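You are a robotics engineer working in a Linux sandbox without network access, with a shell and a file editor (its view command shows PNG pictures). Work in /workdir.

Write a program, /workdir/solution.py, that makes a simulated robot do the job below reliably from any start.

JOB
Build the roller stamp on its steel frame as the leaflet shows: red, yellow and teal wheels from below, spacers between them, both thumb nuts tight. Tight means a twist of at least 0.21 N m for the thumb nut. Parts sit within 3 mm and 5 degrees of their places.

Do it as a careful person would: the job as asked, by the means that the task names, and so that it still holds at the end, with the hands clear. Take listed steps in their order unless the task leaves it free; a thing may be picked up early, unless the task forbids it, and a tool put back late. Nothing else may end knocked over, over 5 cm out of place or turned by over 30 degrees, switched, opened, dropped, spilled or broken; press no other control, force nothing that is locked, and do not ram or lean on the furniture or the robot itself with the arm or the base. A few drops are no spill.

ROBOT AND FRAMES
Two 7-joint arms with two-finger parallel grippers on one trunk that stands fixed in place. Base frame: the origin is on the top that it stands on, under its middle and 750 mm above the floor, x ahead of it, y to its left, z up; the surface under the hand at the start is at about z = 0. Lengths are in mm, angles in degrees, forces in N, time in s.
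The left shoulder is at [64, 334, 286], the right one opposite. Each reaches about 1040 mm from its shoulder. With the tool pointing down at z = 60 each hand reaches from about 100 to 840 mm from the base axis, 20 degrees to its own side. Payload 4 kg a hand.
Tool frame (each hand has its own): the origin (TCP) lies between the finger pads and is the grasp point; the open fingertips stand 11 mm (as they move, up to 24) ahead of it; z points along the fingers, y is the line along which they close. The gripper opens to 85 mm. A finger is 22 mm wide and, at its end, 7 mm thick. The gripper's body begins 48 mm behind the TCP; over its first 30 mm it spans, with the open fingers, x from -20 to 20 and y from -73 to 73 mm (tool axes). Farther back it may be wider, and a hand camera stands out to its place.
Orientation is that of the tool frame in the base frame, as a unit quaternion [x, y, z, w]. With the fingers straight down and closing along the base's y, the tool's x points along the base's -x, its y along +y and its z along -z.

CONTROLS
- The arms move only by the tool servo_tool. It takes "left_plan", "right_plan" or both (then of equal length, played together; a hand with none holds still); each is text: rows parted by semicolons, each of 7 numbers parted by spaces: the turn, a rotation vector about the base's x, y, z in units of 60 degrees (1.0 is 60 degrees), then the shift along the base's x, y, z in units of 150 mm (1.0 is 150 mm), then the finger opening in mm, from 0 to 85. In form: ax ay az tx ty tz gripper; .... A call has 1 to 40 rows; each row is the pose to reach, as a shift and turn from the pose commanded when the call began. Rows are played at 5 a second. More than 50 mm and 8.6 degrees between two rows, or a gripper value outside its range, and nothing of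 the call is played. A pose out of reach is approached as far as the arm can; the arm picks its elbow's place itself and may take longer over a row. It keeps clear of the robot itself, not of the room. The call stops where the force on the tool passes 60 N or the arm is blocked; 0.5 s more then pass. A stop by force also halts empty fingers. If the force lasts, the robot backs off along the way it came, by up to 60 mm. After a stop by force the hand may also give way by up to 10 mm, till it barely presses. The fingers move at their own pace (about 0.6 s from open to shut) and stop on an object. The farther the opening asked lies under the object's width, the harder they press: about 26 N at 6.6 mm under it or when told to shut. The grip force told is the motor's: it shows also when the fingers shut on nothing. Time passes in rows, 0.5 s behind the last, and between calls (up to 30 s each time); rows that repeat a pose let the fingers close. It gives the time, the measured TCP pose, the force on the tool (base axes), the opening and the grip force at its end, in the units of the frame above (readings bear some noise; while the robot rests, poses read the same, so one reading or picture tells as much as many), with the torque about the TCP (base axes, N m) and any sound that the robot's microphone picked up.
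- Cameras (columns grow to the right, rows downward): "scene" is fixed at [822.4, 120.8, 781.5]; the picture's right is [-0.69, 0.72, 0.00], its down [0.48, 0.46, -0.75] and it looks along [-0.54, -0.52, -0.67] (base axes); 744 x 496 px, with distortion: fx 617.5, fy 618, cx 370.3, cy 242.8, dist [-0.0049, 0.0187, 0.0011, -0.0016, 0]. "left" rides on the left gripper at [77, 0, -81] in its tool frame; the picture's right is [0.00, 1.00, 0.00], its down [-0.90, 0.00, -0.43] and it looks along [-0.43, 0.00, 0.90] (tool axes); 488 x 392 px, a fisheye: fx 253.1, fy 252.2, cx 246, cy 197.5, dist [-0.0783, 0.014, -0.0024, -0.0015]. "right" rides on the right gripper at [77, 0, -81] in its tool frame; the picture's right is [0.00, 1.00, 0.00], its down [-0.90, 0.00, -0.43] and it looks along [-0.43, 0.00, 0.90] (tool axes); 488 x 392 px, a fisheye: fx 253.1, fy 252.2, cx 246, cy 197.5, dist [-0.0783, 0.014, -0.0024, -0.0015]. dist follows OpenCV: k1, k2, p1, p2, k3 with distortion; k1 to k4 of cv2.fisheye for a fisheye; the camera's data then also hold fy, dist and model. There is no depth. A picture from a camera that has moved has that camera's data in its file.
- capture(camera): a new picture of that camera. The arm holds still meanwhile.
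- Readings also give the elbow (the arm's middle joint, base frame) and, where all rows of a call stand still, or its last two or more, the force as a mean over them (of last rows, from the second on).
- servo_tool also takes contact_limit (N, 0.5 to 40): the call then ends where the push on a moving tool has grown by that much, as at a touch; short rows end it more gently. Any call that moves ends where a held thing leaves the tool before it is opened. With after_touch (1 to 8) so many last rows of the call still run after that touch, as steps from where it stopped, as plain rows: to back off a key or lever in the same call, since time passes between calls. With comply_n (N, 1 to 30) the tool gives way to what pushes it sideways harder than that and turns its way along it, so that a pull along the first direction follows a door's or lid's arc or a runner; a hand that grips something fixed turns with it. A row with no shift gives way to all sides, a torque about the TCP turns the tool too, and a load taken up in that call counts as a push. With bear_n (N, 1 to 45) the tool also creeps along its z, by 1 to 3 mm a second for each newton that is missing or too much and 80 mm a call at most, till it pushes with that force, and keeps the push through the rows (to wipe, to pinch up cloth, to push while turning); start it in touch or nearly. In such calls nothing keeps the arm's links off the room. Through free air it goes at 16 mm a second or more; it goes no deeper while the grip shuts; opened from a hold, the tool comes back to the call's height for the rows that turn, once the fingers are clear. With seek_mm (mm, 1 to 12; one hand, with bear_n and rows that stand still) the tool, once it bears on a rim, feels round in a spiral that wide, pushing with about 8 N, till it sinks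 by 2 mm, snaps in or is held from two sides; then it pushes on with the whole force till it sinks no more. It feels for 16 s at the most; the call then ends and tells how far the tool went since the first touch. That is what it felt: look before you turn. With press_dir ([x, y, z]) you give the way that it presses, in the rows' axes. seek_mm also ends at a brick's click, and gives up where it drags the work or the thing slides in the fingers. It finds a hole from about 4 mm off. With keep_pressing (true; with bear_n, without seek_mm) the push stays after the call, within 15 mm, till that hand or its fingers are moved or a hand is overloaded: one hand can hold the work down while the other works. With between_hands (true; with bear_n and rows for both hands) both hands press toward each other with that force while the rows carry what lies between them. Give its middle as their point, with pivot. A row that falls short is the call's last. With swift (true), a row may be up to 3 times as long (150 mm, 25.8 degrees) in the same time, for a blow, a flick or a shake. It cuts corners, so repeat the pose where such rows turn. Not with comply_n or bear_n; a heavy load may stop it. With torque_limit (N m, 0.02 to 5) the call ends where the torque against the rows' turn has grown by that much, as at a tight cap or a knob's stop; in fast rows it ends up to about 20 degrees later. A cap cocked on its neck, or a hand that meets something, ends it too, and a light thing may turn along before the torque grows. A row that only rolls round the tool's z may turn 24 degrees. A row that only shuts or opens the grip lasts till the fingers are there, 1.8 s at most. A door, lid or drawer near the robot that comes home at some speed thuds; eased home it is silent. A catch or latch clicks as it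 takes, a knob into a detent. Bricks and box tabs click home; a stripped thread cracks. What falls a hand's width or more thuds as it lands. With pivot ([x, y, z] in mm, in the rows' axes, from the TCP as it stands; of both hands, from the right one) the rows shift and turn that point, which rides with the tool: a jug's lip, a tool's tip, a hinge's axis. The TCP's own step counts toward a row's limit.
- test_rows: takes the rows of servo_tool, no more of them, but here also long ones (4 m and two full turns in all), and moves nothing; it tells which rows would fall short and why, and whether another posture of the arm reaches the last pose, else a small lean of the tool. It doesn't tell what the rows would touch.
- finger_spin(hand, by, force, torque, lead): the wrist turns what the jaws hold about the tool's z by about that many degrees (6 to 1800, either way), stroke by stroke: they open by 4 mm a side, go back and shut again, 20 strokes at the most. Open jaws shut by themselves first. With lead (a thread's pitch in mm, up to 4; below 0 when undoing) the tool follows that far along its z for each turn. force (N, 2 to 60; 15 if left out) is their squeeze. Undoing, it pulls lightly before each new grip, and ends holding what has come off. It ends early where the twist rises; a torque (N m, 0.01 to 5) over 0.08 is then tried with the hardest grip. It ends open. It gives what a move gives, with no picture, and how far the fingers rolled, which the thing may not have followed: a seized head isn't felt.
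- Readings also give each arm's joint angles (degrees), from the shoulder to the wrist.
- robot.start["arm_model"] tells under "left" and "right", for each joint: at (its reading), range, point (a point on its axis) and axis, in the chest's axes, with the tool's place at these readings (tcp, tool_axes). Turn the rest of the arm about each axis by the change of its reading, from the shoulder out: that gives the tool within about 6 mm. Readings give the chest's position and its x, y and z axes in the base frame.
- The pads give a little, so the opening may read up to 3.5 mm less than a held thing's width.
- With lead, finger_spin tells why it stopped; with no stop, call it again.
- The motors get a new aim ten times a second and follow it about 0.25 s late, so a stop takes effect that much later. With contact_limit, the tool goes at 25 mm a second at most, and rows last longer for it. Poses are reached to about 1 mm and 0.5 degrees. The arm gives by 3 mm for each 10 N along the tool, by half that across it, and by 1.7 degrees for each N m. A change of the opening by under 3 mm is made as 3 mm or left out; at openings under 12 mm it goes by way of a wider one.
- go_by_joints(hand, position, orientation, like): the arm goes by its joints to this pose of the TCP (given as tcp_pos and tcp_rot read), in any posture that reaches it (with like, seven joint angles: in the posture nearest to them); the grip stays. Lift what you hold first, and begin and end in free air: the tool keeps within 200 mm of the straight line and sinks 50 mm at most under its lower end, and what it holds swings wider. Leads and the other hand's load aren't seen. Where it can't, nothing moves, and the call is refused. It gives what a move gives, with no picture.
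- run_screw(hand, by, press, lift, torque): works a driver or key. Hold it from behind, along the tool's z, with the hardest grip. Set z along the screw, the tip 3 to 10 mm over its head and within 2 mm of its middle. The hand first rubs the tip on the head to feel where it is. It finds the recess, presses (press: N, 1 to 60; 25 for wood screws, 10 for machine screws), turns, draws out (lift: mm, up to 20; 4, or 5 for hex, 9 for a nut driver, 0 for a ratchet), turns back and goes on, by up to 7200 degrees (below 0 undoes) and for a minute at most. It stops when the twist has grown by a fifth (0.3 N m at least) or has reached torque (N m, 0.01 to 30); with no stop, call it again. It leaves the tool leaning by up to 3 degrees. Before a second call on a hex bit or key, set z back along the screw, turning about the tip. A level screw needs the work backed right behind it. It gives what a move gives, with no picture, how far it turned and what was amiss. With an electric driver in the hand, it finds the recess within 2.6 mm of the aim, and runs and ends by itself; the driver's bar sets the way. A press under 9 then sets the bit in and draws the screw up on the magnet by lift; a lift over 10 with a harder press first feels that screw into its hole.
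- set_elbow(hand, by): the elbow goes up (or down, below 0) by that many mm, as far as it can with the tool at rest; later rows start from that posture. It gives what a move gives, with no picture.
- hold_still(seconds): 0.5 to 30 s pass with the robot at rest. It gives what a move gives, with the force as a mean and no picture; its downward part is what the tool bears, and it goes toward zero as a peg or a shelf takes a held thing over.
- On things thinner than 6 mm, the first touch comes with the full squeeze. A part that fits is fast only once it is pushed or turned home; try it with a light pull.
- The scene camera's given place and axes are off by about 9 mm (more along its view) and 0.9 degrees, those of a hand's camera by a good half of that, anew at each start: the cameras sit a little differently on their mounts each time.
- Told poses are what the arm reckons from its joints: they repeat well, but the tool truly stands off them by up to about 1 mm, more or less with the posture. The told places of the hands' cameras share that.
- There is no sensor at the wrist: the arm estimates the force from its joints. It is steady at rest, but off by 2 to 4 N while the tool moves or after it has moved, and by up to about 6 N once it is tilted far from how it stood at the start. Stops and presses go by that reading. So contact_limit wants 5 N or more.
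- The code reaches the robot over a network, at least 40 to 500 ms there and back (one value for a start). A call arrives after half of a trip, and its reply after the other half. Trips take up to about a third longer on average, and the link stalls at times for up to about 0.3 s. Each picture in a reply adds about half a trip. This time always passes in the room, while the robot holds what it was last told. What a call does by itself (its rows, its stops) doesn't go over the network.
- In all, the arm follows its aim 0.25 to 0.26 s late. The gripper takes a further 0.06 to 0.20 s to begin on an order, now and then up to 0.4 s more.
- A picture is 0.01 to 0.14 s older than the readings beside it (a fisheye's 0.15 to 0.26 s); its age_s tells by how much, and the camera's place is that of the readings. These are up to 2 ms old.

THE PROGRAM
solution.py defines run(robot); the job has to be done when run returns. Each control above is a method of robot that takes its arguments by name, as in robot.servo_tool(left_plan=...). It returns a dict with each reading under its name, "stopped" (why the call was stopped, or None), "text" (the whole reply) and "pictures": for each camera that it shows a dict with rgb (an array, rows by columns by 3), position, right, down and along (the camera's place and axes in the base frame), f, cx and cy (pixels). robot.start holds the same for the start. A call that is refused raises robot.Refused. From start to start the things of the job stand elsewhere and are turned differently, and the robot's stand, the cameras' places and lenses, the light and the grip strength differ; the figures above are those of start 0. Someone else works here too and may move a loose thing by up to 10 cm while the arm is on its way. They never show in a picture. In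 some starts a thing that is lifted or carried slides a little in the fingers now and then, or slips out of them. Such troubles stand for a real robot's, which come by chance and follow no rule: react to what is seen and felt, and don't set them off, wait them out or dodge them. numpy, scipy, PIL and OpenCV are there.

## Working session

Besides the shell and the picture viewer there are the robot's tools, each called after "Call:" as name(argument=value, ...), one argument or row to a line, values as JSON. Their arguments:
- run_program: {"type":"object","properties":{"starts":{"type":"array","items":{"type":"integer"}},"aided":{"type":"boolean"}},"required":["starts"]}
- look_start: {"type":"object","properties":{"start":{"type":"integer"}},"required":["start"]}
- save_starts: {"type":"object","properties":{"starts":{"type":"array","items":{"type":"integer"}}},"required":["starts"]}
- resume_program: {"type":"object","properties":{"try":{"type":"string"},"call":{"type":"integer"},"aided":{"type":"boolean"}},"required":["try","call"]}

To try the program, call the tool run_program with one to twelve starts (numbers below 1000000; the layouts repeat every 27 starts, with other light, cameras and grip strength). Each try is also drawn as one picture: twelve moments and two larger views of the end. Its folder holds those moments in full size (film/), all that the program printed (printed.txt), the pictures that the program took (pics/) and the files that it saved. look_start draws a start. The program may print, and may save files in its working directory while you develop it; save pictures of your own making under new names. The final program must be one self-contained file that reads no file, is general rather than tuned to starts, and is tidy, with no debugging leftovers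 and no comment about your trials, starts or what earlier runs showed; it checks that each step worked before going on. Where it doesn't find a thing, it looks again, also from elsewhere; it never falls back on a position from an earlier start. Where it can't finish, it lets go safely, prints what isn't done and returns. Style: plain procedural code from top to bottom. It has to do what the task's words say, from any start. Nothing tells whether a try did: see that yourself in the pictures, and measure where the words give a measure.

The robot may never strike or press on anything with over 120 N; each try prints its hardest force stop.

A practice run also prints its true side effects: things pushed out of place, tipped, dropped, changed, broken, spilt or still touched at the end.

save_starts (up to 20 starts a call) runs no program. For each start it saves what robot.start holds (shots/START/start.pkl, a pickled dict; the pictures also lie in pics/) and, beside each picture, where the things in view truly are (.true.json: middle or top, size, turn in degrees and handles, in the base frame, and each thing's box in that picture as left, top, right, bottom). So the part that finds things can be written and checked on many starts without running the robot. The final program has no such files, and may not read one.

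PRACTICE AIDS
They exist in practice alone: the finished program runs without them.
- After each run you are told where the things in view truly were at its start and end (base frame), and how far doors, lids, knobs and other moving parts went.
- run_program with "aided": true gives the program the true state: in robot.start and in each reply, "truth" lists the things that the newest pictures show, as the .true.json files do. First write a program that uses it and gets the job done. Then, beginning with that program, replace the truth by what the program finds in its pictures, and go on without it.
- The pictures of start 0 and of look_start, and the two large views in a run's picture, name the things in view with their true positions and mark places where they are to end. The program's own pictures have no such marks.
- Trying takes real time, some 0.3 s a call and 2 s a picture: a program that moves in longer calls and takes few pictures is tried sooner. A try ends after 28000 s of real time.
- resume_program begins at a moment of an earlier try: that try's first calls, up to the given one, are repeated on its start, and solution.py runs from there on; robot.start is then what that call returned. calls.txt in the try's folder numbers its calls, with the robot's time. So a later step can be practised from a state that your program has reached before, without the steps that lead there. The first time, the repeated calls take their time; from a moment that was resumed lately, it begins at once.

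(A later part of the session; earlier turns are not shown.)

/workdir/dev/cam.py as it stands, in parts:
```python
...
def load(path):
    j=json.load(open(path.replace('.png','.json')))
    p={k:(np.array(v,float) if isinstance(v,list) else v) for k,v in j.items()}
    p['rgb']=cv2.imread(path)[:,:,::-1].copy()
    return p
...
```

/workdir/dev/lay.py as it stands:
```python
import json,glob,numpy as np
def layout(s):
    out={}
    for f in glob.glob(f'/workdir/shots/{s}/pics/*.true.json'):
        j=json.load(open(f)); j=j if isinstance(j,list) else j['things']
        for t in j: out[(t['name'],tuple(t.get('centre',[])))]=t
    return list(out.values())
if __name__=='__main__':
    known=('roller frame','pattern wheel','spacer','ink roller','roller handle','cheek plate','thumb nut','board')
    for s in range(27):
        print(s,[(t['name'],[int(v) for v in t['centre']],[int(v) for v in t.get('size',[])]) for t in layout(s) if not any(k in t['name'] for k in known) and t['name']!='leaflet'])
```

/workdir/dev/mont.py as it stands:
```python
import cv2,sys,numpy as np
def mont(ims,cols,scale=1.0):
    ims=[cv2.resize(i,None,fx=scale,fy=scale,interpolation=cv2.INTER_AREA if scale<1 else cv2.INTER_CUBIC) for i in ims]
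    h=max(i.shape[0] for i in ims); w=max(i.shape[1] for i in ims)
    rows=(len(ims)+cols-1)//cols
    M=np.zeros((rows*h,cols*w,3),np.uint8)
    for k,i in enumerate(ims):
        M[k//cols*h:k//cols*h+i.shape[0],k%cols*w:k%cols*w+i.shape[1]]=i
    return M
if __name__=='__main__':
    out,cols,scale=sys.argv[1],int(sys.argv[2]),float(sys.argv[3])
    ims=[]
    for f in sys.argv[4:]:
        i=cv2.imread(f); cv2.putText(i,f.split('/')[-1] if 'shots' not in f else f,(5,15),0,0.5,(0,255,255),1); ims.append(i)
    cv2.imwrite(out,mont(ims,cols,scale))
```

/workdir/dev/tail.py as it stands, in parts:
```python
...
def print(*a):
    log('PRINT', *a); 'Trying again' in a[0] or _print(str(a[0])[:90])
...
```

```bash
cd /workdir; python3 - <<'E'
import pickle,glob
s=pickle.load(open(sorted(glob.glob('shots/*/start.pkl'))[0],'rb'))
print([ (j['at'],j['range']) for j in s['arm_model']['left']['joints']] if 'joints' in s['arm_model']['left'] else s['arm_model']['left'])
E
grep -n "^ *\(49\|85\|86\|95\|10[0-3]\) " runs/056_start159/log.txt | cut -c1-420; grep -h "joint . at its end" runs/0[45]*/log.txt | grep -o "joint . at its end" | sort | uniq -c; cat dev/tail.py | head -80
```

```text
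{'at': [44.83, 34.25, 3.05, 48.5, -1.71, 97.27, 137.49], 'range': [[-175.0, 175.0], [-126.0, 126.0], [-175.0, 175.0], [2.0, 145.0], [-175.0, 175.0], [-117.0, 117.0], [-175.0, 175.0]], 'point': [[60.0, 330.0, -128.3], [63.8, 333.8, 0.0], [152.3, 254.9, 173.9], [231.9, 166.7, 347.7], [380.0, 22.2, 373.9], [457.3, -48.9, 387.3], [457.3, -49.0, 219.9]], 'axis': [[0.0, 0.0, -1.0], [0.705, 0.7092, 0.0], [0.3991, -0.3967, 0.8266], [0.6728, 0.7392, 0.0299], [0.731, -0.6705, 0.1268], [0.6759, 0.737, 0.0003], [0.0003, 0.0001, -1.0]], 'slides': [False, False, False, False, False, False, False], 'tcp': [457.3, -49.0, 77.8], 'tool_axes': [[-1.0, 0.0002, -0.0003], [0.0002, 1.0, 0.0001], [0.0003, 0.0001, -1.0]]}
16:  49    99    . servo_tool left {} [335.6, -393.9, 192.0] F [-1.4, 1.5, -3.9] w 8.0 Q [68, 73, -27, 2, 23, 92, 22]  left hand out of reach, approached as far as the arm can: row 2 (row 2: joint 4 at its end (1 is at the shoulder); short by 7.0 mm and 6.0 degrees)
17:  49   101 PRINT Trying again: the left arm fell short of its aim
18:  49   101 PUT left [ 174. -256.    0.] 180
35:  85   172    . servo_tool left {} [342.0, -394.0, 205.7] F [-0.6, 1.7, -3.0] w 8.0 Q [64, 73, -37, 1, 27, 92, 54]  left hand out of reach, approached as far as the arm can: row 2 (row 2: joint 4 at its end (1 is at the shoulder); short by 8.0 mm and 7.0 degrees)
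36:  85   174 PRINT Trying again: the left arm fell short of its aim
37:  85   174 PUT left [ 174. -328.    0.] -120
38:  86   174    . servo_tool left {} [342.0, -396.0, 205.6] F [-0.6, 1.2, -3.2] w 8.0 Q [65, 73, -37, 1, 27, 92, 53]  left hand out of reach, approached as far as the arm can: row 1 (row 1: joint 4 at its end (1 is at the shoulder); short by 22.0 mm and 6.0 degrees)
39:  86   176 PRINT Trying again: the robot refused a move (row 1 steps farther than a row can; nothing moved)
40:  86   176 PUT left [ 174. -328.    0.] -120
59:  95   190    . servo_tool left {} [343.2, -421.0, 208.9] F [-0.3, 1.4, -3.2] w 8.0 Q [65, 73, -34, 3, 24, 86, 42]  left hand out of reach, approached as far as the arm can: row 1 (row 1: joint 4 at its end (1 is at the shoulder); short by 28.0 mm and 6.0 degrees)
60:  95   192 PRINT Trying again: the left arm fell short of its aim
61:  95   192 PUT left [ 174. -256.    0.] 180
65: 103   208 PRINT Trying again: the left arm fell short of its aim
     10 joint 4 at its end


# ======== development only
import time as _time, pickle as _pickle
_log = open('log.txt', 'w'); _T0 = _time.time(); _TRUTH = {}
np.set_printoptions(suppress=True, linewidth=220, precision=1)
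_print = print
def log(*a):
    _log.write('%4d %5.0f ' % (_N[0], RIG['reply']['time_s']) + ' '.join(str(x) for x in a) + '\n'); _log.flush()
def print(*a):
    log('PRINT', *a); 'Trying again' in a[0] or _print(str(a[0])[:90])
_N = [0]
def yaw_of(pose):
    return np.degrees(np.arctan2(pose[1, 0], pose[0, 0]))
def tilt_of(pose):
    return np.degrees(np.arccos(min(1, abs(pose[2, 2]))))
_TRUE={'frame':'roller frame','red wheel':'red pattern','yellow wheel':'yellow pattern','teal wheel':'teal pattern','blue wheel':'blue pattern','spacer':'spacer','ink roller':'ink roller','handle':'roller handle','cheek plate':'cheek plate','thumb nut':'thumb nut','board':' board','rails':'zzz'}
def _err(item):
    c = carried(item['pose'], {'frame': (0, 0, 39), 'handle': (39, 0, 0)}.get(item['kind'], (0, 0, 0)))
    ts = [t for t in _TRUTH.get('now', []) if _TRUE[item['kind']] in t['name'] and 'centre' in t]
    if not ts: return ''
    t = min(ts, key=lambda t: np.linalg.norm(c - t['centre'])); e = c - t['centre']
    dy = wrapped(yaw_of(item['pose']) - t.get('yaw', 0)) if item['kind'] in ('frame', 'handle', 'cheek plate') else 0
    return 'ERR %s dyaw %.1f tilt %.0f/%s' % (e.round(1), dy, tilt_of(item['pose']), t.get('tilt'))
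def _d(item):
    return '%s %s yaw %.1f tilt %.1f q %.2f m %.2f n %d %s' % (item['kind'], item['pose'][:3, 3].round(1), yaw_of(item['pose']), tilt_of(item['pose']), item.get('quality', 0), item.get('match', 0), item.get('shown', 0), '' if item.get('flat') else 'LEANS')
class _Spy:
    def __init__(self, robot): self._r = robot; self.start = robot.start; self.Refused = robot.Refused
    def __getattr__(self, name):
        def call(**kw):
            r = getattr(self._r, name)(**kw); _N[0] += 1
            if name == 'capture':
                if 'truth' in r: _TRUTH['now'] = r['truth']
            elif name != 'test_rows':
                h = kw.get('hand') or ('left' if 'left_plan' in kw else 'right')
                extra = [l for l in r['text'].split('\n') if not l.startswith(('left_', 'right_', 'chest', 'time_s', 'head pan', 'left joints', 'right joints', 'stopped'))]
                if r['stopped'] or extra or name != 'servo_tool' or _VERBOSE:
                    log('   .', name, h, {k: v for k, v in kw.items() if 'plan' not in k and k != 'hand'}, r[h + '_tcp_pos'], 'F', r[h + '_force'], 'w', r[h + '_width'], 'Q', np.round(r[h + '_joint angles']).astype(int).tolist(), (r['stopped'] or '')[:90].replace('the force on the tool changed', 'touch'), ' | '.join(extra)[:200])
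            return r
        return call
_VERBOSE = False
def _wrap(name, before=None, after=None):
    f = globals()[name]
    def g(*a, **k):
        if before: before(*a, **k)
        t = _time.process_time(); r = f(*a, **k); t = _time.process_time() - t
        if after: after(r, *a, **k)
        if t > 8: log('   slow', name, round(t))
        return r
    globals()[name] = g
def _mv(m):
    if not m: return None
    return '%s cost %.2f grip %.2f w %d pick %s place %s at %s' % (m['hand'], m['cost'], m['grip']['cost'], m['grip']['width'], posture_of(m['hand'], m['start'] @ m['grip']['pose']).round(0) if 'start' in m else '', posture_of(m['hand'], m['goal'] @ m['grip']['pose']).round(0), m['goal'][:3, 3].round(0))
_wrap('follow', after=lambda r, t, v, *a: log('  follow', r, len(v), _d(t), _err(t)))
_wrap('take', before=lambda p, m: log('TAKE', p['kind'], _mv(m)), after=lambda r, p, m: log('  took', r, width_of(m['hand']), (inverse(HANDS[m['hand']]['grip'])[:3, 3] - inverse(m['grip']['pose'])[:3, 3]).round(1) if r else ''))
_wrap('measure_grip', before=lambda h, v: _TRUTH.update(grip=HANDS[h]['grip']), after=lambda r, h, v: log('  grip', r, (inverse(HANDS[h]['grip'])[:3, 3] - inverse(_TRUTH['grip'])[:3, 3]).round(1), turn_between(inverse(_TRUTH['grip']), inverse(HANDS[h]['grip'])).round(1), _err(HANDS[h]['held'])))
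_wrap('thread_on', after=lambda r, h, s, t, *a: log('  thread', r, HANDS[h]['held']['pose'][:3, 3].round(1), 'seat', seat_of(s)[:3, 3].round(1)))
_wrap('put_down', before=lambda h, g: log('PUT', h, g[:3, 3].round(0), round(yaw_of(g))))
_wrap('survey', after=lambda r, *a: (log('SURVEY missing', missing(), [round(float(b['match']), 2) for b in BOARDS], [np.r_[MOUNTS[h][:3, 3], turn_between(np.eye(4), MOUNTS[h])].round(1).tolist() for h in MOUNTS], [GAINS[h].round(2).tolist() for h in GAINS]), [log('     ', _d(t)) for t in THINGS if t['kind'] != 'rails' and (t['quality'] < 0.52 or not t['flat'])]))
_wrap('look_around', before=lambda p: log('AROUND', np.round(p)), after=lambda r, p: log('  missing', missing()))
_wrap('choose_site', after=lambda r: log('SITE', r[:3, 3], round(yaw_of(r))))
_wrap('within_reach', after=lambda r, h, t, b: r or log('  UNREACHABLE', h, t[:3, 3].round(), posture_of(h, t).round()))
_wrap('see_nut', after=lambda r, s, v: log('  nut', s[1], r.round(1), 'post', seat_of(s)[:2, 3].round(1), _err({'kind': 'thumb nut', 'pose': pose_of(r)})))
def _firm(h, v):
    p = HANDS[h]['held']; f = fitted(p, [v], (6, 1, 0, 0, 0, 0), (4, 2.5, 1.3), axes=tool_of(h)[:3, :3]); log('  firm %.2f m %.2f / %.2f' % (offset_of(f['pose'], p['pose'])[0], f['match'], p['match']))
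_wrap('measure_grip', before=_firm)
_wrap('notice_moves', after=lambda r, p, v, *a: r and log('  NOTICED', [(t['kind'], _err(t)) for t in neighbours(p) if t['kind'] != 'rails']))
_wrap('work_down', before=lambda h, g: _TRUTH.update(n=_N[0]), after=lambda r, h, g: log('  worked', _N[0] - _TRUTH['n'], round(tool_of(h)[2, 3] - g[2, 3], 1)))
_wrap('push_aside', after=lambda r, p: log('PUSH', p['kind'], r and (r[0], r[1][:3, 3].round(), r[2][:3, 3].round())))
_wrap('slide_stamp', before=lambda m: log('SLIDE', _mv(m))); _wrap('move_aside'); _wrap('best_move')
def _save(tag):
    _pickle.dump(dict(THINGS=THINGS, BOARDS=BOARDS, BUILT=BUILT, MOUNTS=MOUNTS, GAINS=GAINS, HANDS=HANDS, frame=FORMS['frame'], site=RIG.get('site'), reply={k: v for k, v in RIG['reply'].items() if k != 'pictures'}), open('state_%03d.pkl' % _N[0], 'wb'))
_wrap('work_at', before=lambda t, *a: (log('==== WORK', t.__name__, str(a)[:40]), _save(t.__name__)))
_wrap('look', after=lambda r, h: _save('look'))
_CH = {'left': -1, 'done': Counter()}
def _arm(r, p, m):
    if '_CHAOS' not in globals() or not r: return
    rnd = _CH.setdefault('rnd', np.random.default_rng(int(abs(RIG['robot'].start['left_tcp_pos'][0]) * 10 + abs(RIG['robot'].start['pictures']['scene']['position'][0]) * 1000) + _CHAOS.get('seed', 0)))
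    key = (p['kind'], len(BUILT)); _CH['left'] = -1
    if _CH['done'][key] or rnd.random() > _CHAOS.get(p['kind'], _CHAOS['*']): return
```

```bash
cd /workdir; dev/lg 056_start154 325 450 170; sed -n '/^ *\(8[4-9]\|9[0-9]\|10[0-4]\)[ .:]/p' runs/056_start159/calls.txt | cut -c1-200 | head -30
```

```text
 325 451 . go_by_joints right {'position': [250.0, -730.0, 260.0], 'orientation': [0.766044443118978, -0.6427876096865394, -4.690669376351366e-17, -3.9359389436709925e-17
 330 462 follow True 1 thumb nut [302.5 -158.1 15. ] yaw 105.0 q 0.67 m 0.71 n 71 
 333 466 follow True 1 thumb nut [301.6 -157.6 15. ] yaw 105.0 q 0.69 m 0.68 n 72 
 340 474 took True 28.3 [0.1 0.8 -0.9]
 342 477 firm 2.32 m 0.64 / 0.67
 342 477 grip True [2.2 0.6 0. ] [0. -0. -0.] 
 344 478 firm 0.20 m 0.62 / 0.64
 344 478 grip True [0.1 0.1 0. ] [0. -0. -0.] 
 344 478 follow True 2 frame [325.7 -354. -0. ] yaw 91.0 q 0.67 m 0.56 n 559 
 349 484 . right {'cl': 5} [327.4, -293.8, 104.6] F [1.1, -0.4, 0.8] w 27.7 touch 3
 353 488 . right {'cl': 5} [328.1, -293.6, 104.8] F [0.4, -0.7, 1.0] w 27.7 touch 3
 357 492 . right {'cl': 5} [327.1, -292.1, 104.7] F [1.9, -0.1, 1.7] w 27.7 touch 3
 359 494 . right {'cl': 5} [325.5, -292.2, 104.5] F [-0.7, 0.4, 0.9] w 27.7 touch 3
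 363 498 . right {'cl': 5} [324.9, -293.8, 104.6] F [1.2, 0.2, 0.5] w 27.7 touch 3
 367 502 . right {'cl': 5} [325.4, -294.9, 100.0] F [0.0, -1.0, 1.3] w 27.7 touch 5
 371 506 . right {'cl': 5} [327.4, -294.4, 100.1] F [0.8, 0.8, 0.3] w 27.7 touch 5
 371 508 thread False [325.9 -296.8 82.6] seat [324.7 -296. 80. ]
 374 511 firm 0.72 m 0.61 / 0.64
 374 511 grip True [0.1 -0.4 -0. ] [-0. -0. -0.] 
 376 512 firm 0.15 m 0.63 / 0.64
 376 512 grip True [0. -0.1 -0. ] [0. -0. -0.] 
 376 512 follow True 2 frame [326.9 -348.2 -0. ] yaw 90.7 q 0.67 m 0.56 n 551 
 381 518 . right {'cl': 5} [327.1, -287.2, 105.2] F [-1.6, -0.2, 2.1] w 27.7 touch 3
 385 521 . right {'cl': 5} [328.2, -288.0, 105.3] F [-0.2, 0.0, 1.5] w 27.7 touch 3
 387 524 . right {'cl': 5} [327.9, -286.6, 105.2] F [-0.2, 1.0, 1.6] w 27.7 touch 3
 391 527 . right {'cl': 5} [327.4, -287.5, 105.2] F [0.0, -1.1, 0.0] w 27.7 touch 3
 395 531 . right {'cl': 5} [326.0, -287.2, 105.2] F [0.2, -0.4, 1.4] w 27.7 touch 3
 399 535 . right {'cl': 5} [326.8, -288.1, 105.2] F [-0.1, 1.1, 0.3] w 27.7 touch 3
 402 538 . right {'cl': 5} [327.8, -288.8, 105.1] F [1.2, -0.4, 0.3] w 27.7 touch 3
 402 540 thread False [326.7 -291.4 87.6] seat [326.1 -290.2 80. ]
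 405 542 firm 0.46 m 0.60 / 0.64
 405 542 grip True [-0.1 -0.2 -0. ] [-0. -0. -0.] 
 407 543 firm 0.09 m 0.61 / 0.64
 407 543 grip True [0. 0. 0.] [-0. -0. -0.] 
 407 543 follow True 2 frame [327. -348.5 -0. ] yaw 90.5 q 0.67 m 0.56 n 576 
 412 548 . right {'cl': 5} [327.2, -287.7, 105.4] F [-0.5, 0.4, 1.3] w 27.7 touch 3
 416 552 . right {'cl': 5} [330.2, -288.0, 105.2] F [-1.0, -0.1, 0.6] w 27.7 touch 3
 420 556 . right {'cl': 5} [328.3, -285.9, 105.5] F [0.6, -0.5, 1.5] w 27.7 touch 3
 424 560 . right {'cl': 5} [326.4, -285.9, 105.4] F [-0.1, -0.5, 1.1] w 27.7 touch 3
 428 564 . right {'cl': 5} [324.9, -288.3, 105.0] F [0.8, -0.8, 0.3] w 27.7 touch 3
 432 568 . right {'cl': 5} [325.9, -290.2, 100.0] F [0.2, 0.7, 0.8] w 27.7 touch 5
 436 573 . right {'cl': 5} [328.6, -289.6, 104.5] F [-0.2, 0.3, -0.2] w 27.7 touch 4
 436 574 thread False [327.6 -291.9 87. ] seat [326.4 -290.5 80. ]
 436 574 PRINT Trying again: the thumb nut does not go onto its post
 437 575 PUT right [270. -568. 15.] 15
 439 580 firm 1.92 m 0.60 / 0.64
 439 580 grip True [-1.9 -0. 4.9] [-0. -2.2 -0. ] 
 446 590 follow True 2 thumb nut [270.2 -568.6 15. ] yaw 15.0 q 0.65 m 0.60 n 142 
 447 591 AROUND [329. -290. 104.]
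84 172.4 s servo_tool
85 174.5 s servo_tool
86 176.0 s servo_tool
87 177.9 s servo_tool
88 180.4 s servo_tool
89 181.7 s servo_tool
90 183.3 s servo_tool
91 185.0 s servo_tool
92 186.9 s servo_tool
93 188.7 s servo_tool
94 190.1 s servo_tool
95 191.8 s servo_tool
96 197.1 s servo_tool
97 197.3 s capture
98 199.0 s servo_tool
99 203.9 s servo_tool
100 205.0 s servo_tool
101 206.6 s servo_tool
102 206.8 s capture
103 208.2 s servo_tool
104 209.3 s servo_tool
```

```bash
cd /workdir; cat dev/t27.py; cat dev/off.py; ls runs | awk -F_ '{print $1}' | uniq -c | tr '\n' ' '; du -sh runs; nproc
```

```text
import glob,re,collections
out=collections.defaultdict(list); cnt=collections.Counter()
for f in sorted(glob.glob('runs/0[2-4]*/log.txt')):
    kind=None
    for l in open(f):
        m=re.search(r'TAKE (.*?) (left|right) cost',l)
        if m: kind=m.group(1).split()[-1]
        if 'took True' in l: cnt[kind]+=1
        m=re.search(r'grip (True|False) \[(.*?)\] \[(.*?)\]',l)
        if m and 'TAKE' not in l:
            a=[float(x) for x in m.group(2).split()]; b=[float(x) for x in m.group(3).split()]
            if max(map(abs,a))>2.5 or max(map(abs,b))>3: out[kind].append((f.split('/')[1],l.split()[0],a,b))
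for k,v in out.items():
    print(k,cnt[k],len(v))
    for r in v: print('   ',r)
import sys,json,glob,pickle,time
sys.path.insert(0,'/workdir/dev')
from mont import mont
from lay import layout
for _f in sorted(glob.glob('/workdir/parts/*.py')): exec(compile(open(_f).read(),_f,'exec'))
CAM_IN_TOOL=np.eye(4); CAM_IN_TOOL[:3,:3]=np.array([[0,1,0],[-.9031,0,-.4294],[-.4294,0,.9031]]).T; CAM_IN_TOOL[:3,3]=[76.2,0,-81.2]
def yaw_of(pose):
    return np.degrees(np.arctan2(pose[1, 0], pose[0, 0]))
def tilt_of(pose):
    return np.degrees(np.arccos(min(1, abs(pose[2, 2]))))
def loadv(path,opening=85):
    j=json.load(open(path.replace('.png','.json'))); j['rgb']=cv2.imread(path)[:,:,::-1].copy()
    v=view_of(j,'left' if 'left' in path else 'right',np.eye(4),opening); tool=v['told']@inverse(CAM_IN_TOOL)
    v=view_of(j,v['hand'],tool,opening); v['rgb']=j['rgb']; v['path']=path; return v
def draw(view,items,scale=2,crop=None):
    im=cv2.resize(view['rgb'][:,:,::-1],None,fx=scale,fy=scale,interpolation=cv2.INTER_CUBIC); allp=[]
    for it in items:
        p,t=visible_edges(view,it,solids_of(*neighbours(it)))
        if not len(p): continue
        px=(pixels_of(view,p)+.5)*scale-.5; allp.append(px)
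        for u in px: cv2.circle(im,(int(round(u[0])),int(round(u[1]))),1,(0,255,0),-1)
    if crop and allp:
        a=np.concatenate(allp); lo=np.maximum(a.min(0)-25,0).astype(int); hi=(a.max(0)+25).astype(int)
        im=im[lo[1]:hi[1],lo[0]:hi[0]]
    if crop: im=cv2.resize(im,None,fx=crop/max(im.shape),fy=crop/max(im.shape),interpolation=cv2.INTER_AREA)
    return im
TRUE={'frame':'roller frame','red wheel':'red pattern','yellow wheel':'yellow pattern','teal wheel':'teal pattern','blue wheel':'blue pattern','spacer':'spacer','ink roller':'ink roller','handle':'roller handle','cheek plate':'cheek plate','thumb nut':'thumb nut','board':' board'}
def error(item,L):
    c=carried(item['pose'],{'frame':(0,0,39),'handle':(39,0,0)}.get(item['kind'],(0,0,0)))
    ts=[t for t in L if TRUE[item['kind']] in t['name'] and 'centre' in t]
    if not ts: return None
    t=min(ts,key=lambda t:np.linalg.norm(c-t['centre'])); e=c-t['centre']
    dy=wrapped(yaw_of(item['pose'])-t['yaw']) if item['kind'] in('frame','handle','cheek plate') else 0
    if item['kind']=='board': e[2]=0
    return np.r_[e,dy,tilt_of(item['pose'])-min(t['tilt'],180-t['tilt']) if item['kind']!='board' else 0]
def reset():
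    THINGS.clear(); BOARDS.clear(); BUILT.clear(); FORMS["frame"]=frame_form(); MOUNTS['left']=np.eye(4); MOUNTS['right']=np.eye(4); GAINS.update(left=np.ones(3),right=np.ones(3))
def restore(run,n):
    s=pickle.load(open('%s/state_%03d.pkl'%(run,n),'rb'))
    THINGS[:]=s['THINGS']; BOARDS[:]=s['BOARDS']; BUILT[:]=s['BUILT']; MOUNTS.update(s['MOUNTS']); GAINS.update(s.get('GAINS',{})); [HANDS[h].update(s['HANDS'][h]) for h in HANDS]; FORMS['frame']=assembly_form(BUILT)
    RIG['reply']=s['reply']
    if s['site'] is not None: RIG['site']=s['site']
    return s
def viewat(run,n):
    s=pickle.load(open('%s/state_%03d.pkl'%(run,n),'rb')); p=picat(run,n)
    h='left' if 'left' in p else 'right'; return loadv(p,min(85,max(0,s['reply'][h+'_width'])))
def picat(run,n):
    caps=[int(l.split()[0]) for l in open(run+'/calls.txt') if l.split()[-1]=='capture']
    ps=sorted([p for p in glob.glob(run+'/pics/*.png') if '/000_' not in p],key=lambda p:int(p.split('/')[-1].split('_')[0]))
    return ps[caps.index(n)]
def sheet(ims,cols,size,out='dev/m1.png'):
    W=np.zeros(((len(ims)+cols-1)//cols*size,cols*size,3),np.uint8)
    for i,im in enumerate(ims):
        f=size/max(im.shape[:2]); im=cv2.resize(im,None,fx=f,fy=f,interpolation=cv2.INTER_AREA)[:size,:size]
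        W[(i//cols)*size:(i//cols)*size+im.shape[0],(i%cols)*size:(i%cols)*size+im.shape[1]]=im
    cv2.imwrite('/workdir/'+out,W)
RIG['overhead']=OVERHEAD
np.set_printoptions(suppress=True,precision=2,linewidth=200)
      1 003       1 004       1 005       1 006       1 007       1 008       1 009       1 010       1 011       1 012       1 013       1 014       1 015       1 016       2 017      10 018       1 019       1 020       2 021       4 022       1 023       8 024      12 025      10 026      12 027       1 028      12 029      12 030      12 031      12 032       1 033       1 034       1 035       1 036       1 037      12 038       1 039       1 040       1 041       1 042      12 043      12 044      12 045      12 054       2 055      12 056 11G	runs
2
```

```bash
cd /workdir; cat parts/3_fit.py; grep -h -B1 "grip True" runs/0[345]*/log.txt | awk '/firm/{f=$4; l=$0} /grip/{ if (f>1.4) print l, "|", $0}' | sed 's/  */ /g' | cut -c1-140 | wc -l
```

```text
# ---------------------------------------------------------------- the hand cameras

MOUNTS = {'left': np.eye(4), 'right': np.eye(4)}        # how each camera sits off its told place
GAINS = {'left': np.ones(3), 'right': np.ones(3)}       # on red, green and blue, against each camera's colour cast


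def tinted(image, gains):
    return np.minimum(image * gains, 255).astype(np.float32)


def view_of(picture, hand, tool, opening):
    """A picture with its camera's data and a mask of where the hand leaves the sight free."""
    told = np.eye(4)
    told[:3, :3] = Rotation.from_matrix(np.transpose([picture[k] for k in ('right', 'down', 'along')])).as_matrix()
    told[:3, 3] = picture['position']
    view = {'hand': hand, 'told': told, 'image': cv2.GaussianBlur(tinted(picture['rgb'], GAINS[hand]), (0, 0), 0.6),
            'bend': [*picture['dist'][::-1], 1], 'focal': np.array([picture['f'], picture['fy']]),
            'centre': np.array([picture['cx'], picture['cy']])}
    rows, columns = np.indices(view['image'].shape[:2])
    view['free'] = np.hypot(columns - picture['cx'], rows - picture['cy']) < 0.94 * picture['f']
    view['free'][:3] = view['free'][-3:] = view['free'][:, :3] = view['free'][:, -3:] = False
    return masked(view, placed(gripper_solids(opening), tool))


def masked(view, solids):
    """The view without what these solids cover."""
    cover = np.zeros(view['free'].shape, np.uint8)
    for solid in solids:
        cv2.fillConvexPoly(cover, cv2.convexHull(np.int32(np.rint(pixels_of(view, skin_of(solid, 10))))), 1)
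    return dict(view, free=view['free'] & (cv2.dilate(cover, np.ones((7, 7))) == 0))


def camera_of(view):
    return view['told'] @ MOUNTS[view['hand']]


def pixels_of(view, points):
    local = carried(inverse(camera_of(view)), points)
    across = np.hypot(local[..., 0], local[..., 1]) + 1e-9
    angle = np.arctan2(across, local[..., 2])
    bent = angle * np.polyval(view['bend'], np.minimum(angle, 1.2) ** 2)
    return local[..., :2] * (bent / across)[..., None] * view['focal'] + view['centre']


def nearest(image, pixels):
    columns, rows = np.moveaxis(np.clip(pixels + 0.5, 0, np.array(image.shape[1::-1]) - 1).astype(int), -1, 0)
    return image[rows, columns]


def in_sight(view, points, solids=()):
    """Which points are in the picture and not behind the fingers or the solids."""
    seen = nearest(view['free'], pixels_of(view, points))
    seen[seen] = ~hidden(points[seen], camera_of(view)[:3, 3], solids, -0.8)
    return seen


def sampled(image, pixels):
    rows = pixels.reshape(len(pixels), -1, 2).astype(np.float32)
    return cv2.remap(image, rows, None, cv2.INTER_LINEAR).reshape(*pixels.shape[:-1], -1)


# ---------------------------------------------------------------- fitting parts to the edges in pictures

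THINGS = []     # all that is known to lie on the table: kind and pose of each
BOARDS = []     # the wooden boards under them
BUILT = []      # the steps whose parts are on the frame and count as a part of it


def form_of(thing):
    return FORMS[thing['kind']]


def solids_of(*things):
    return [solid for thing in things for solid in placed(form_of(thing)['solids'], thing['pose'])]


def skin_at(thing, pose=None):
    return carried(thing['pose'] if pose is None else pose, form_of(thing)['skin'])


def all_but(*skipped):
    return [thing for thing in THINGS if not any(thing is other for other in skipped)]


def neighbours(item, skipped=()):
    """The other things that are near enough to hide or touch this one."""
    return [thing for thing in all_but(item, *skipped) if apart(thing['pose'], item['pose']) < 190]


def visible_edges(view, item, others):
    """Points and tangents of the edges and outlines of a part that this view shows."""
    eye = carried(inverse(item['pose']), camera_of(view)[:3, 3])
    edges, solids = form_of(item)['edges'], form_of(item)['solids']
    sight = unit(eye - edges[:, 0])
    found = [edges[np.maximum(np.sum(sight * edges[:, 2], 1), np.sum(sight * edges[:, 3], 1)) > 0.12, :2]]
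    for solid in solids:
        (x, y, _), (radius, _, half) = local_to(solid, eye), solid['half']
        if solid['round'] and half > 6.5 and np.hypot(x, y) > 1.5 * radius:
            along = np.outer(np.linspace(1.5 - half, half - 1.5, int(half / 1.2)), UP)
            for angle in np.degrees(np.arctan2(y, x) + np.arccos(radius / np.hypot(x, y)) * np.array([-1, 1])):
                line = carried(solid['pose'], along + radius * heading(angle))
                found.append(np.stack([line, np.tile(solid['pose'][:3, 2], (len(line), 1))], 1))
    found = np.concatenate(found)
    found = found[in_sight(view, carried(item['pose'], found[:, 0]), others)]
    found = found[~hidden(found[:, 0], eye, solids)]
    return carried(item['pose'], found[:, 0]), found[:, 1] @ item['pose'][:3, :3].T


def edge_offsets(view, points, tangents, reach):
    """Searches across each edge: its offset in pixels, a weight for its contrast, and pixels moved per mm."""
    pixels = pixels_of(view, points)
    slope = (pixels_of(view, points[:, None] + 0.1 * np.eye(3)) - pixels[:, None]) / 0.1
    along = unit(np.einsum('nk,nkj->nj', tangents, slope))
    across = along[:, ::-1] * [1, -1]
    steps = np.arange(-np.ceil(reach) - 1.5, np.ceil(reach) + 1.6, 0.5)
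    line = pixels[:, None] + steps[:, None] * across[:, None]
    profile = sum(sampled(view['image'], line + s * along[:, None]) for s in (-1, 0, 1)) / 3
    rise = np.linalg.norm(profile[:, 4:] - profile[:, :-4], axis=2)
    middle, before, after = rise[:, 1:-1], rise[:, :-2], rise[:, 2:]
    peaks = np.sqrt(middle) * (middle >= before) * (middle >= after) * np.exp(-0.5 * (steps[3:-3] / reach) ** 2)
    best, rows = peaks.argmax(1), np.arange(len(points))
    a, b, c = before[rows, best], middle[rows, best], after[rows, best]
    offset = steps[3:-3][best] + 0.25 * np.clip((c - a) / np.maximum(2 * b - a - c, 1e-6), -1, 1)
    light = np.linalg.norm(profile[rows, best + 3], axis=1)
    contrast = (peaks[rows, best] > 0) * np.maximum(b - 2.5, 0) / (light + 40)
    return offset, contrast ** 2 / (contrast ** 2 + 0.06 ** 2), np.einsum('nj,nkj->nk', across, slope)


def fit(items, views, give, reaches=(5, 3, 2, 1.3), axes=np.eye(3), skipped=(), mounts_too=False):
    """Moves each item onto its edges in the views, and if asked the cameras' mounts too.

    give says how far an item may be off, along and about the axes. Sets 'match' (0 to 1) and 'shown'."""
    hands = list(MOUNTS)
    spread = np.concatenate([np.tile(give, len(items)), np.tile(mounts_too * np.array([5, 5, 5, 0.8, 0.8, 0.8]), 2)])
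    prior, moved = 1 / np.maximum(spread, 1e-4) ** 2, np.zeros(len(spread))
    for item in items:
        item['match'], item['shown'] = 0.0, 0
    for reach in reaches:
        terms = []
        for k, item in enumerate(items):
            others = solids_of(*neighbours(item, skipped))
            for view in views:
                points, tangents = visible_edges(view, item, others)
                if len(points) == 0:
                    continue
                offset, weight, slope = edge_offsets(view, points, tangents, reach)
                row, camera = np.zeros((len(points), len(spread))), camera_of(view)
                for slot, origin, ways in ((k, item['pose'][:3, 3], axes),
                                           (len(items) + hands.index(view['hand']), camera[:3, 3], -camera[:3, :3])):
                    row[:, 6 * slot:6 * slot + 6] = np.hstack([slope @ ways,
                                                               np.radians(np.cross(points - origin, slope)) @ ways])
                terms.append((row, offset, weight, np.full(len(row), k)))
        if not terms:
            return
        rows, offsets, weights, owners = map(np.concatenate, zip(*terms))
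        step = np.zeros(len(spread))
        for scale in np.array([1, 0.6, 0.35, 0.25, 0.25]) * max(reach, 1.8):
            trust = weights / (1 + ((offsets - rows @ step) / scale) ** 2) ** 2
            step = np.linalg.solve(rows.T @ (rows * trust[:, None]) + np.diag(prior),
                                   rows.T @ (trust * offsets) - prior * moved)
        moved += step
        agree, steps = weights * np.exp(-0.5 * ((offsets - rows @ step) / 0.7) ** 2), step.reshape(-1, 2, 3)
        for k, item in enumerate(items):
            item['pose'] = turned(shifted(item['pose'], axes @ steps[k, 0]), axes @ steps[k, 1])
            item['shown'] = int(np.sum(owners == k))
            item['match'] = np.sum(agree[owners == k]) / (item['shown'] + 5)
        for hand, (shift, turn) in zip(hands, steps[-2:]) if mounts_too else ():
            MOUNTS[hand] = MOUNTS[hand] @ pose_of(shift, turn)


def has_colour(colours, ranges):
    hue, saturation, _ = cv2.cvtColor(colours[None].astype(np.float32), cv2.COLOR_RGB2HSV)[0].T
    low, high, least, most = np.transpose(ranges)
    return ((hue - low) % 360 <= high - low) & (saturation >= least) & (saturation <= most)


def likeness(item, views, skipped=()):
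    """The share of a part's spots in sight that have its colour; those lost in glare count in part."""
    spots, others, right = carried(item['pose'], form_of(item)['spots']), solids_of(*neighbours(item, skipped)), []
    for view in views:
        seen = in_sight(view, spots, others) & ~hidden(spots, camera_of(view)[:3, 3], solids_of(item))
        if seen.any():
            colours = sampled(view['image'], pixels_of(view, spots[seen]))
            right.extend(np.maximum(has_colour(colours, form_of(item)['colours'][seen]), 0.6 * (colours.max(1) > 230)))
    return np.mean(right) if right else 0.0


80
```

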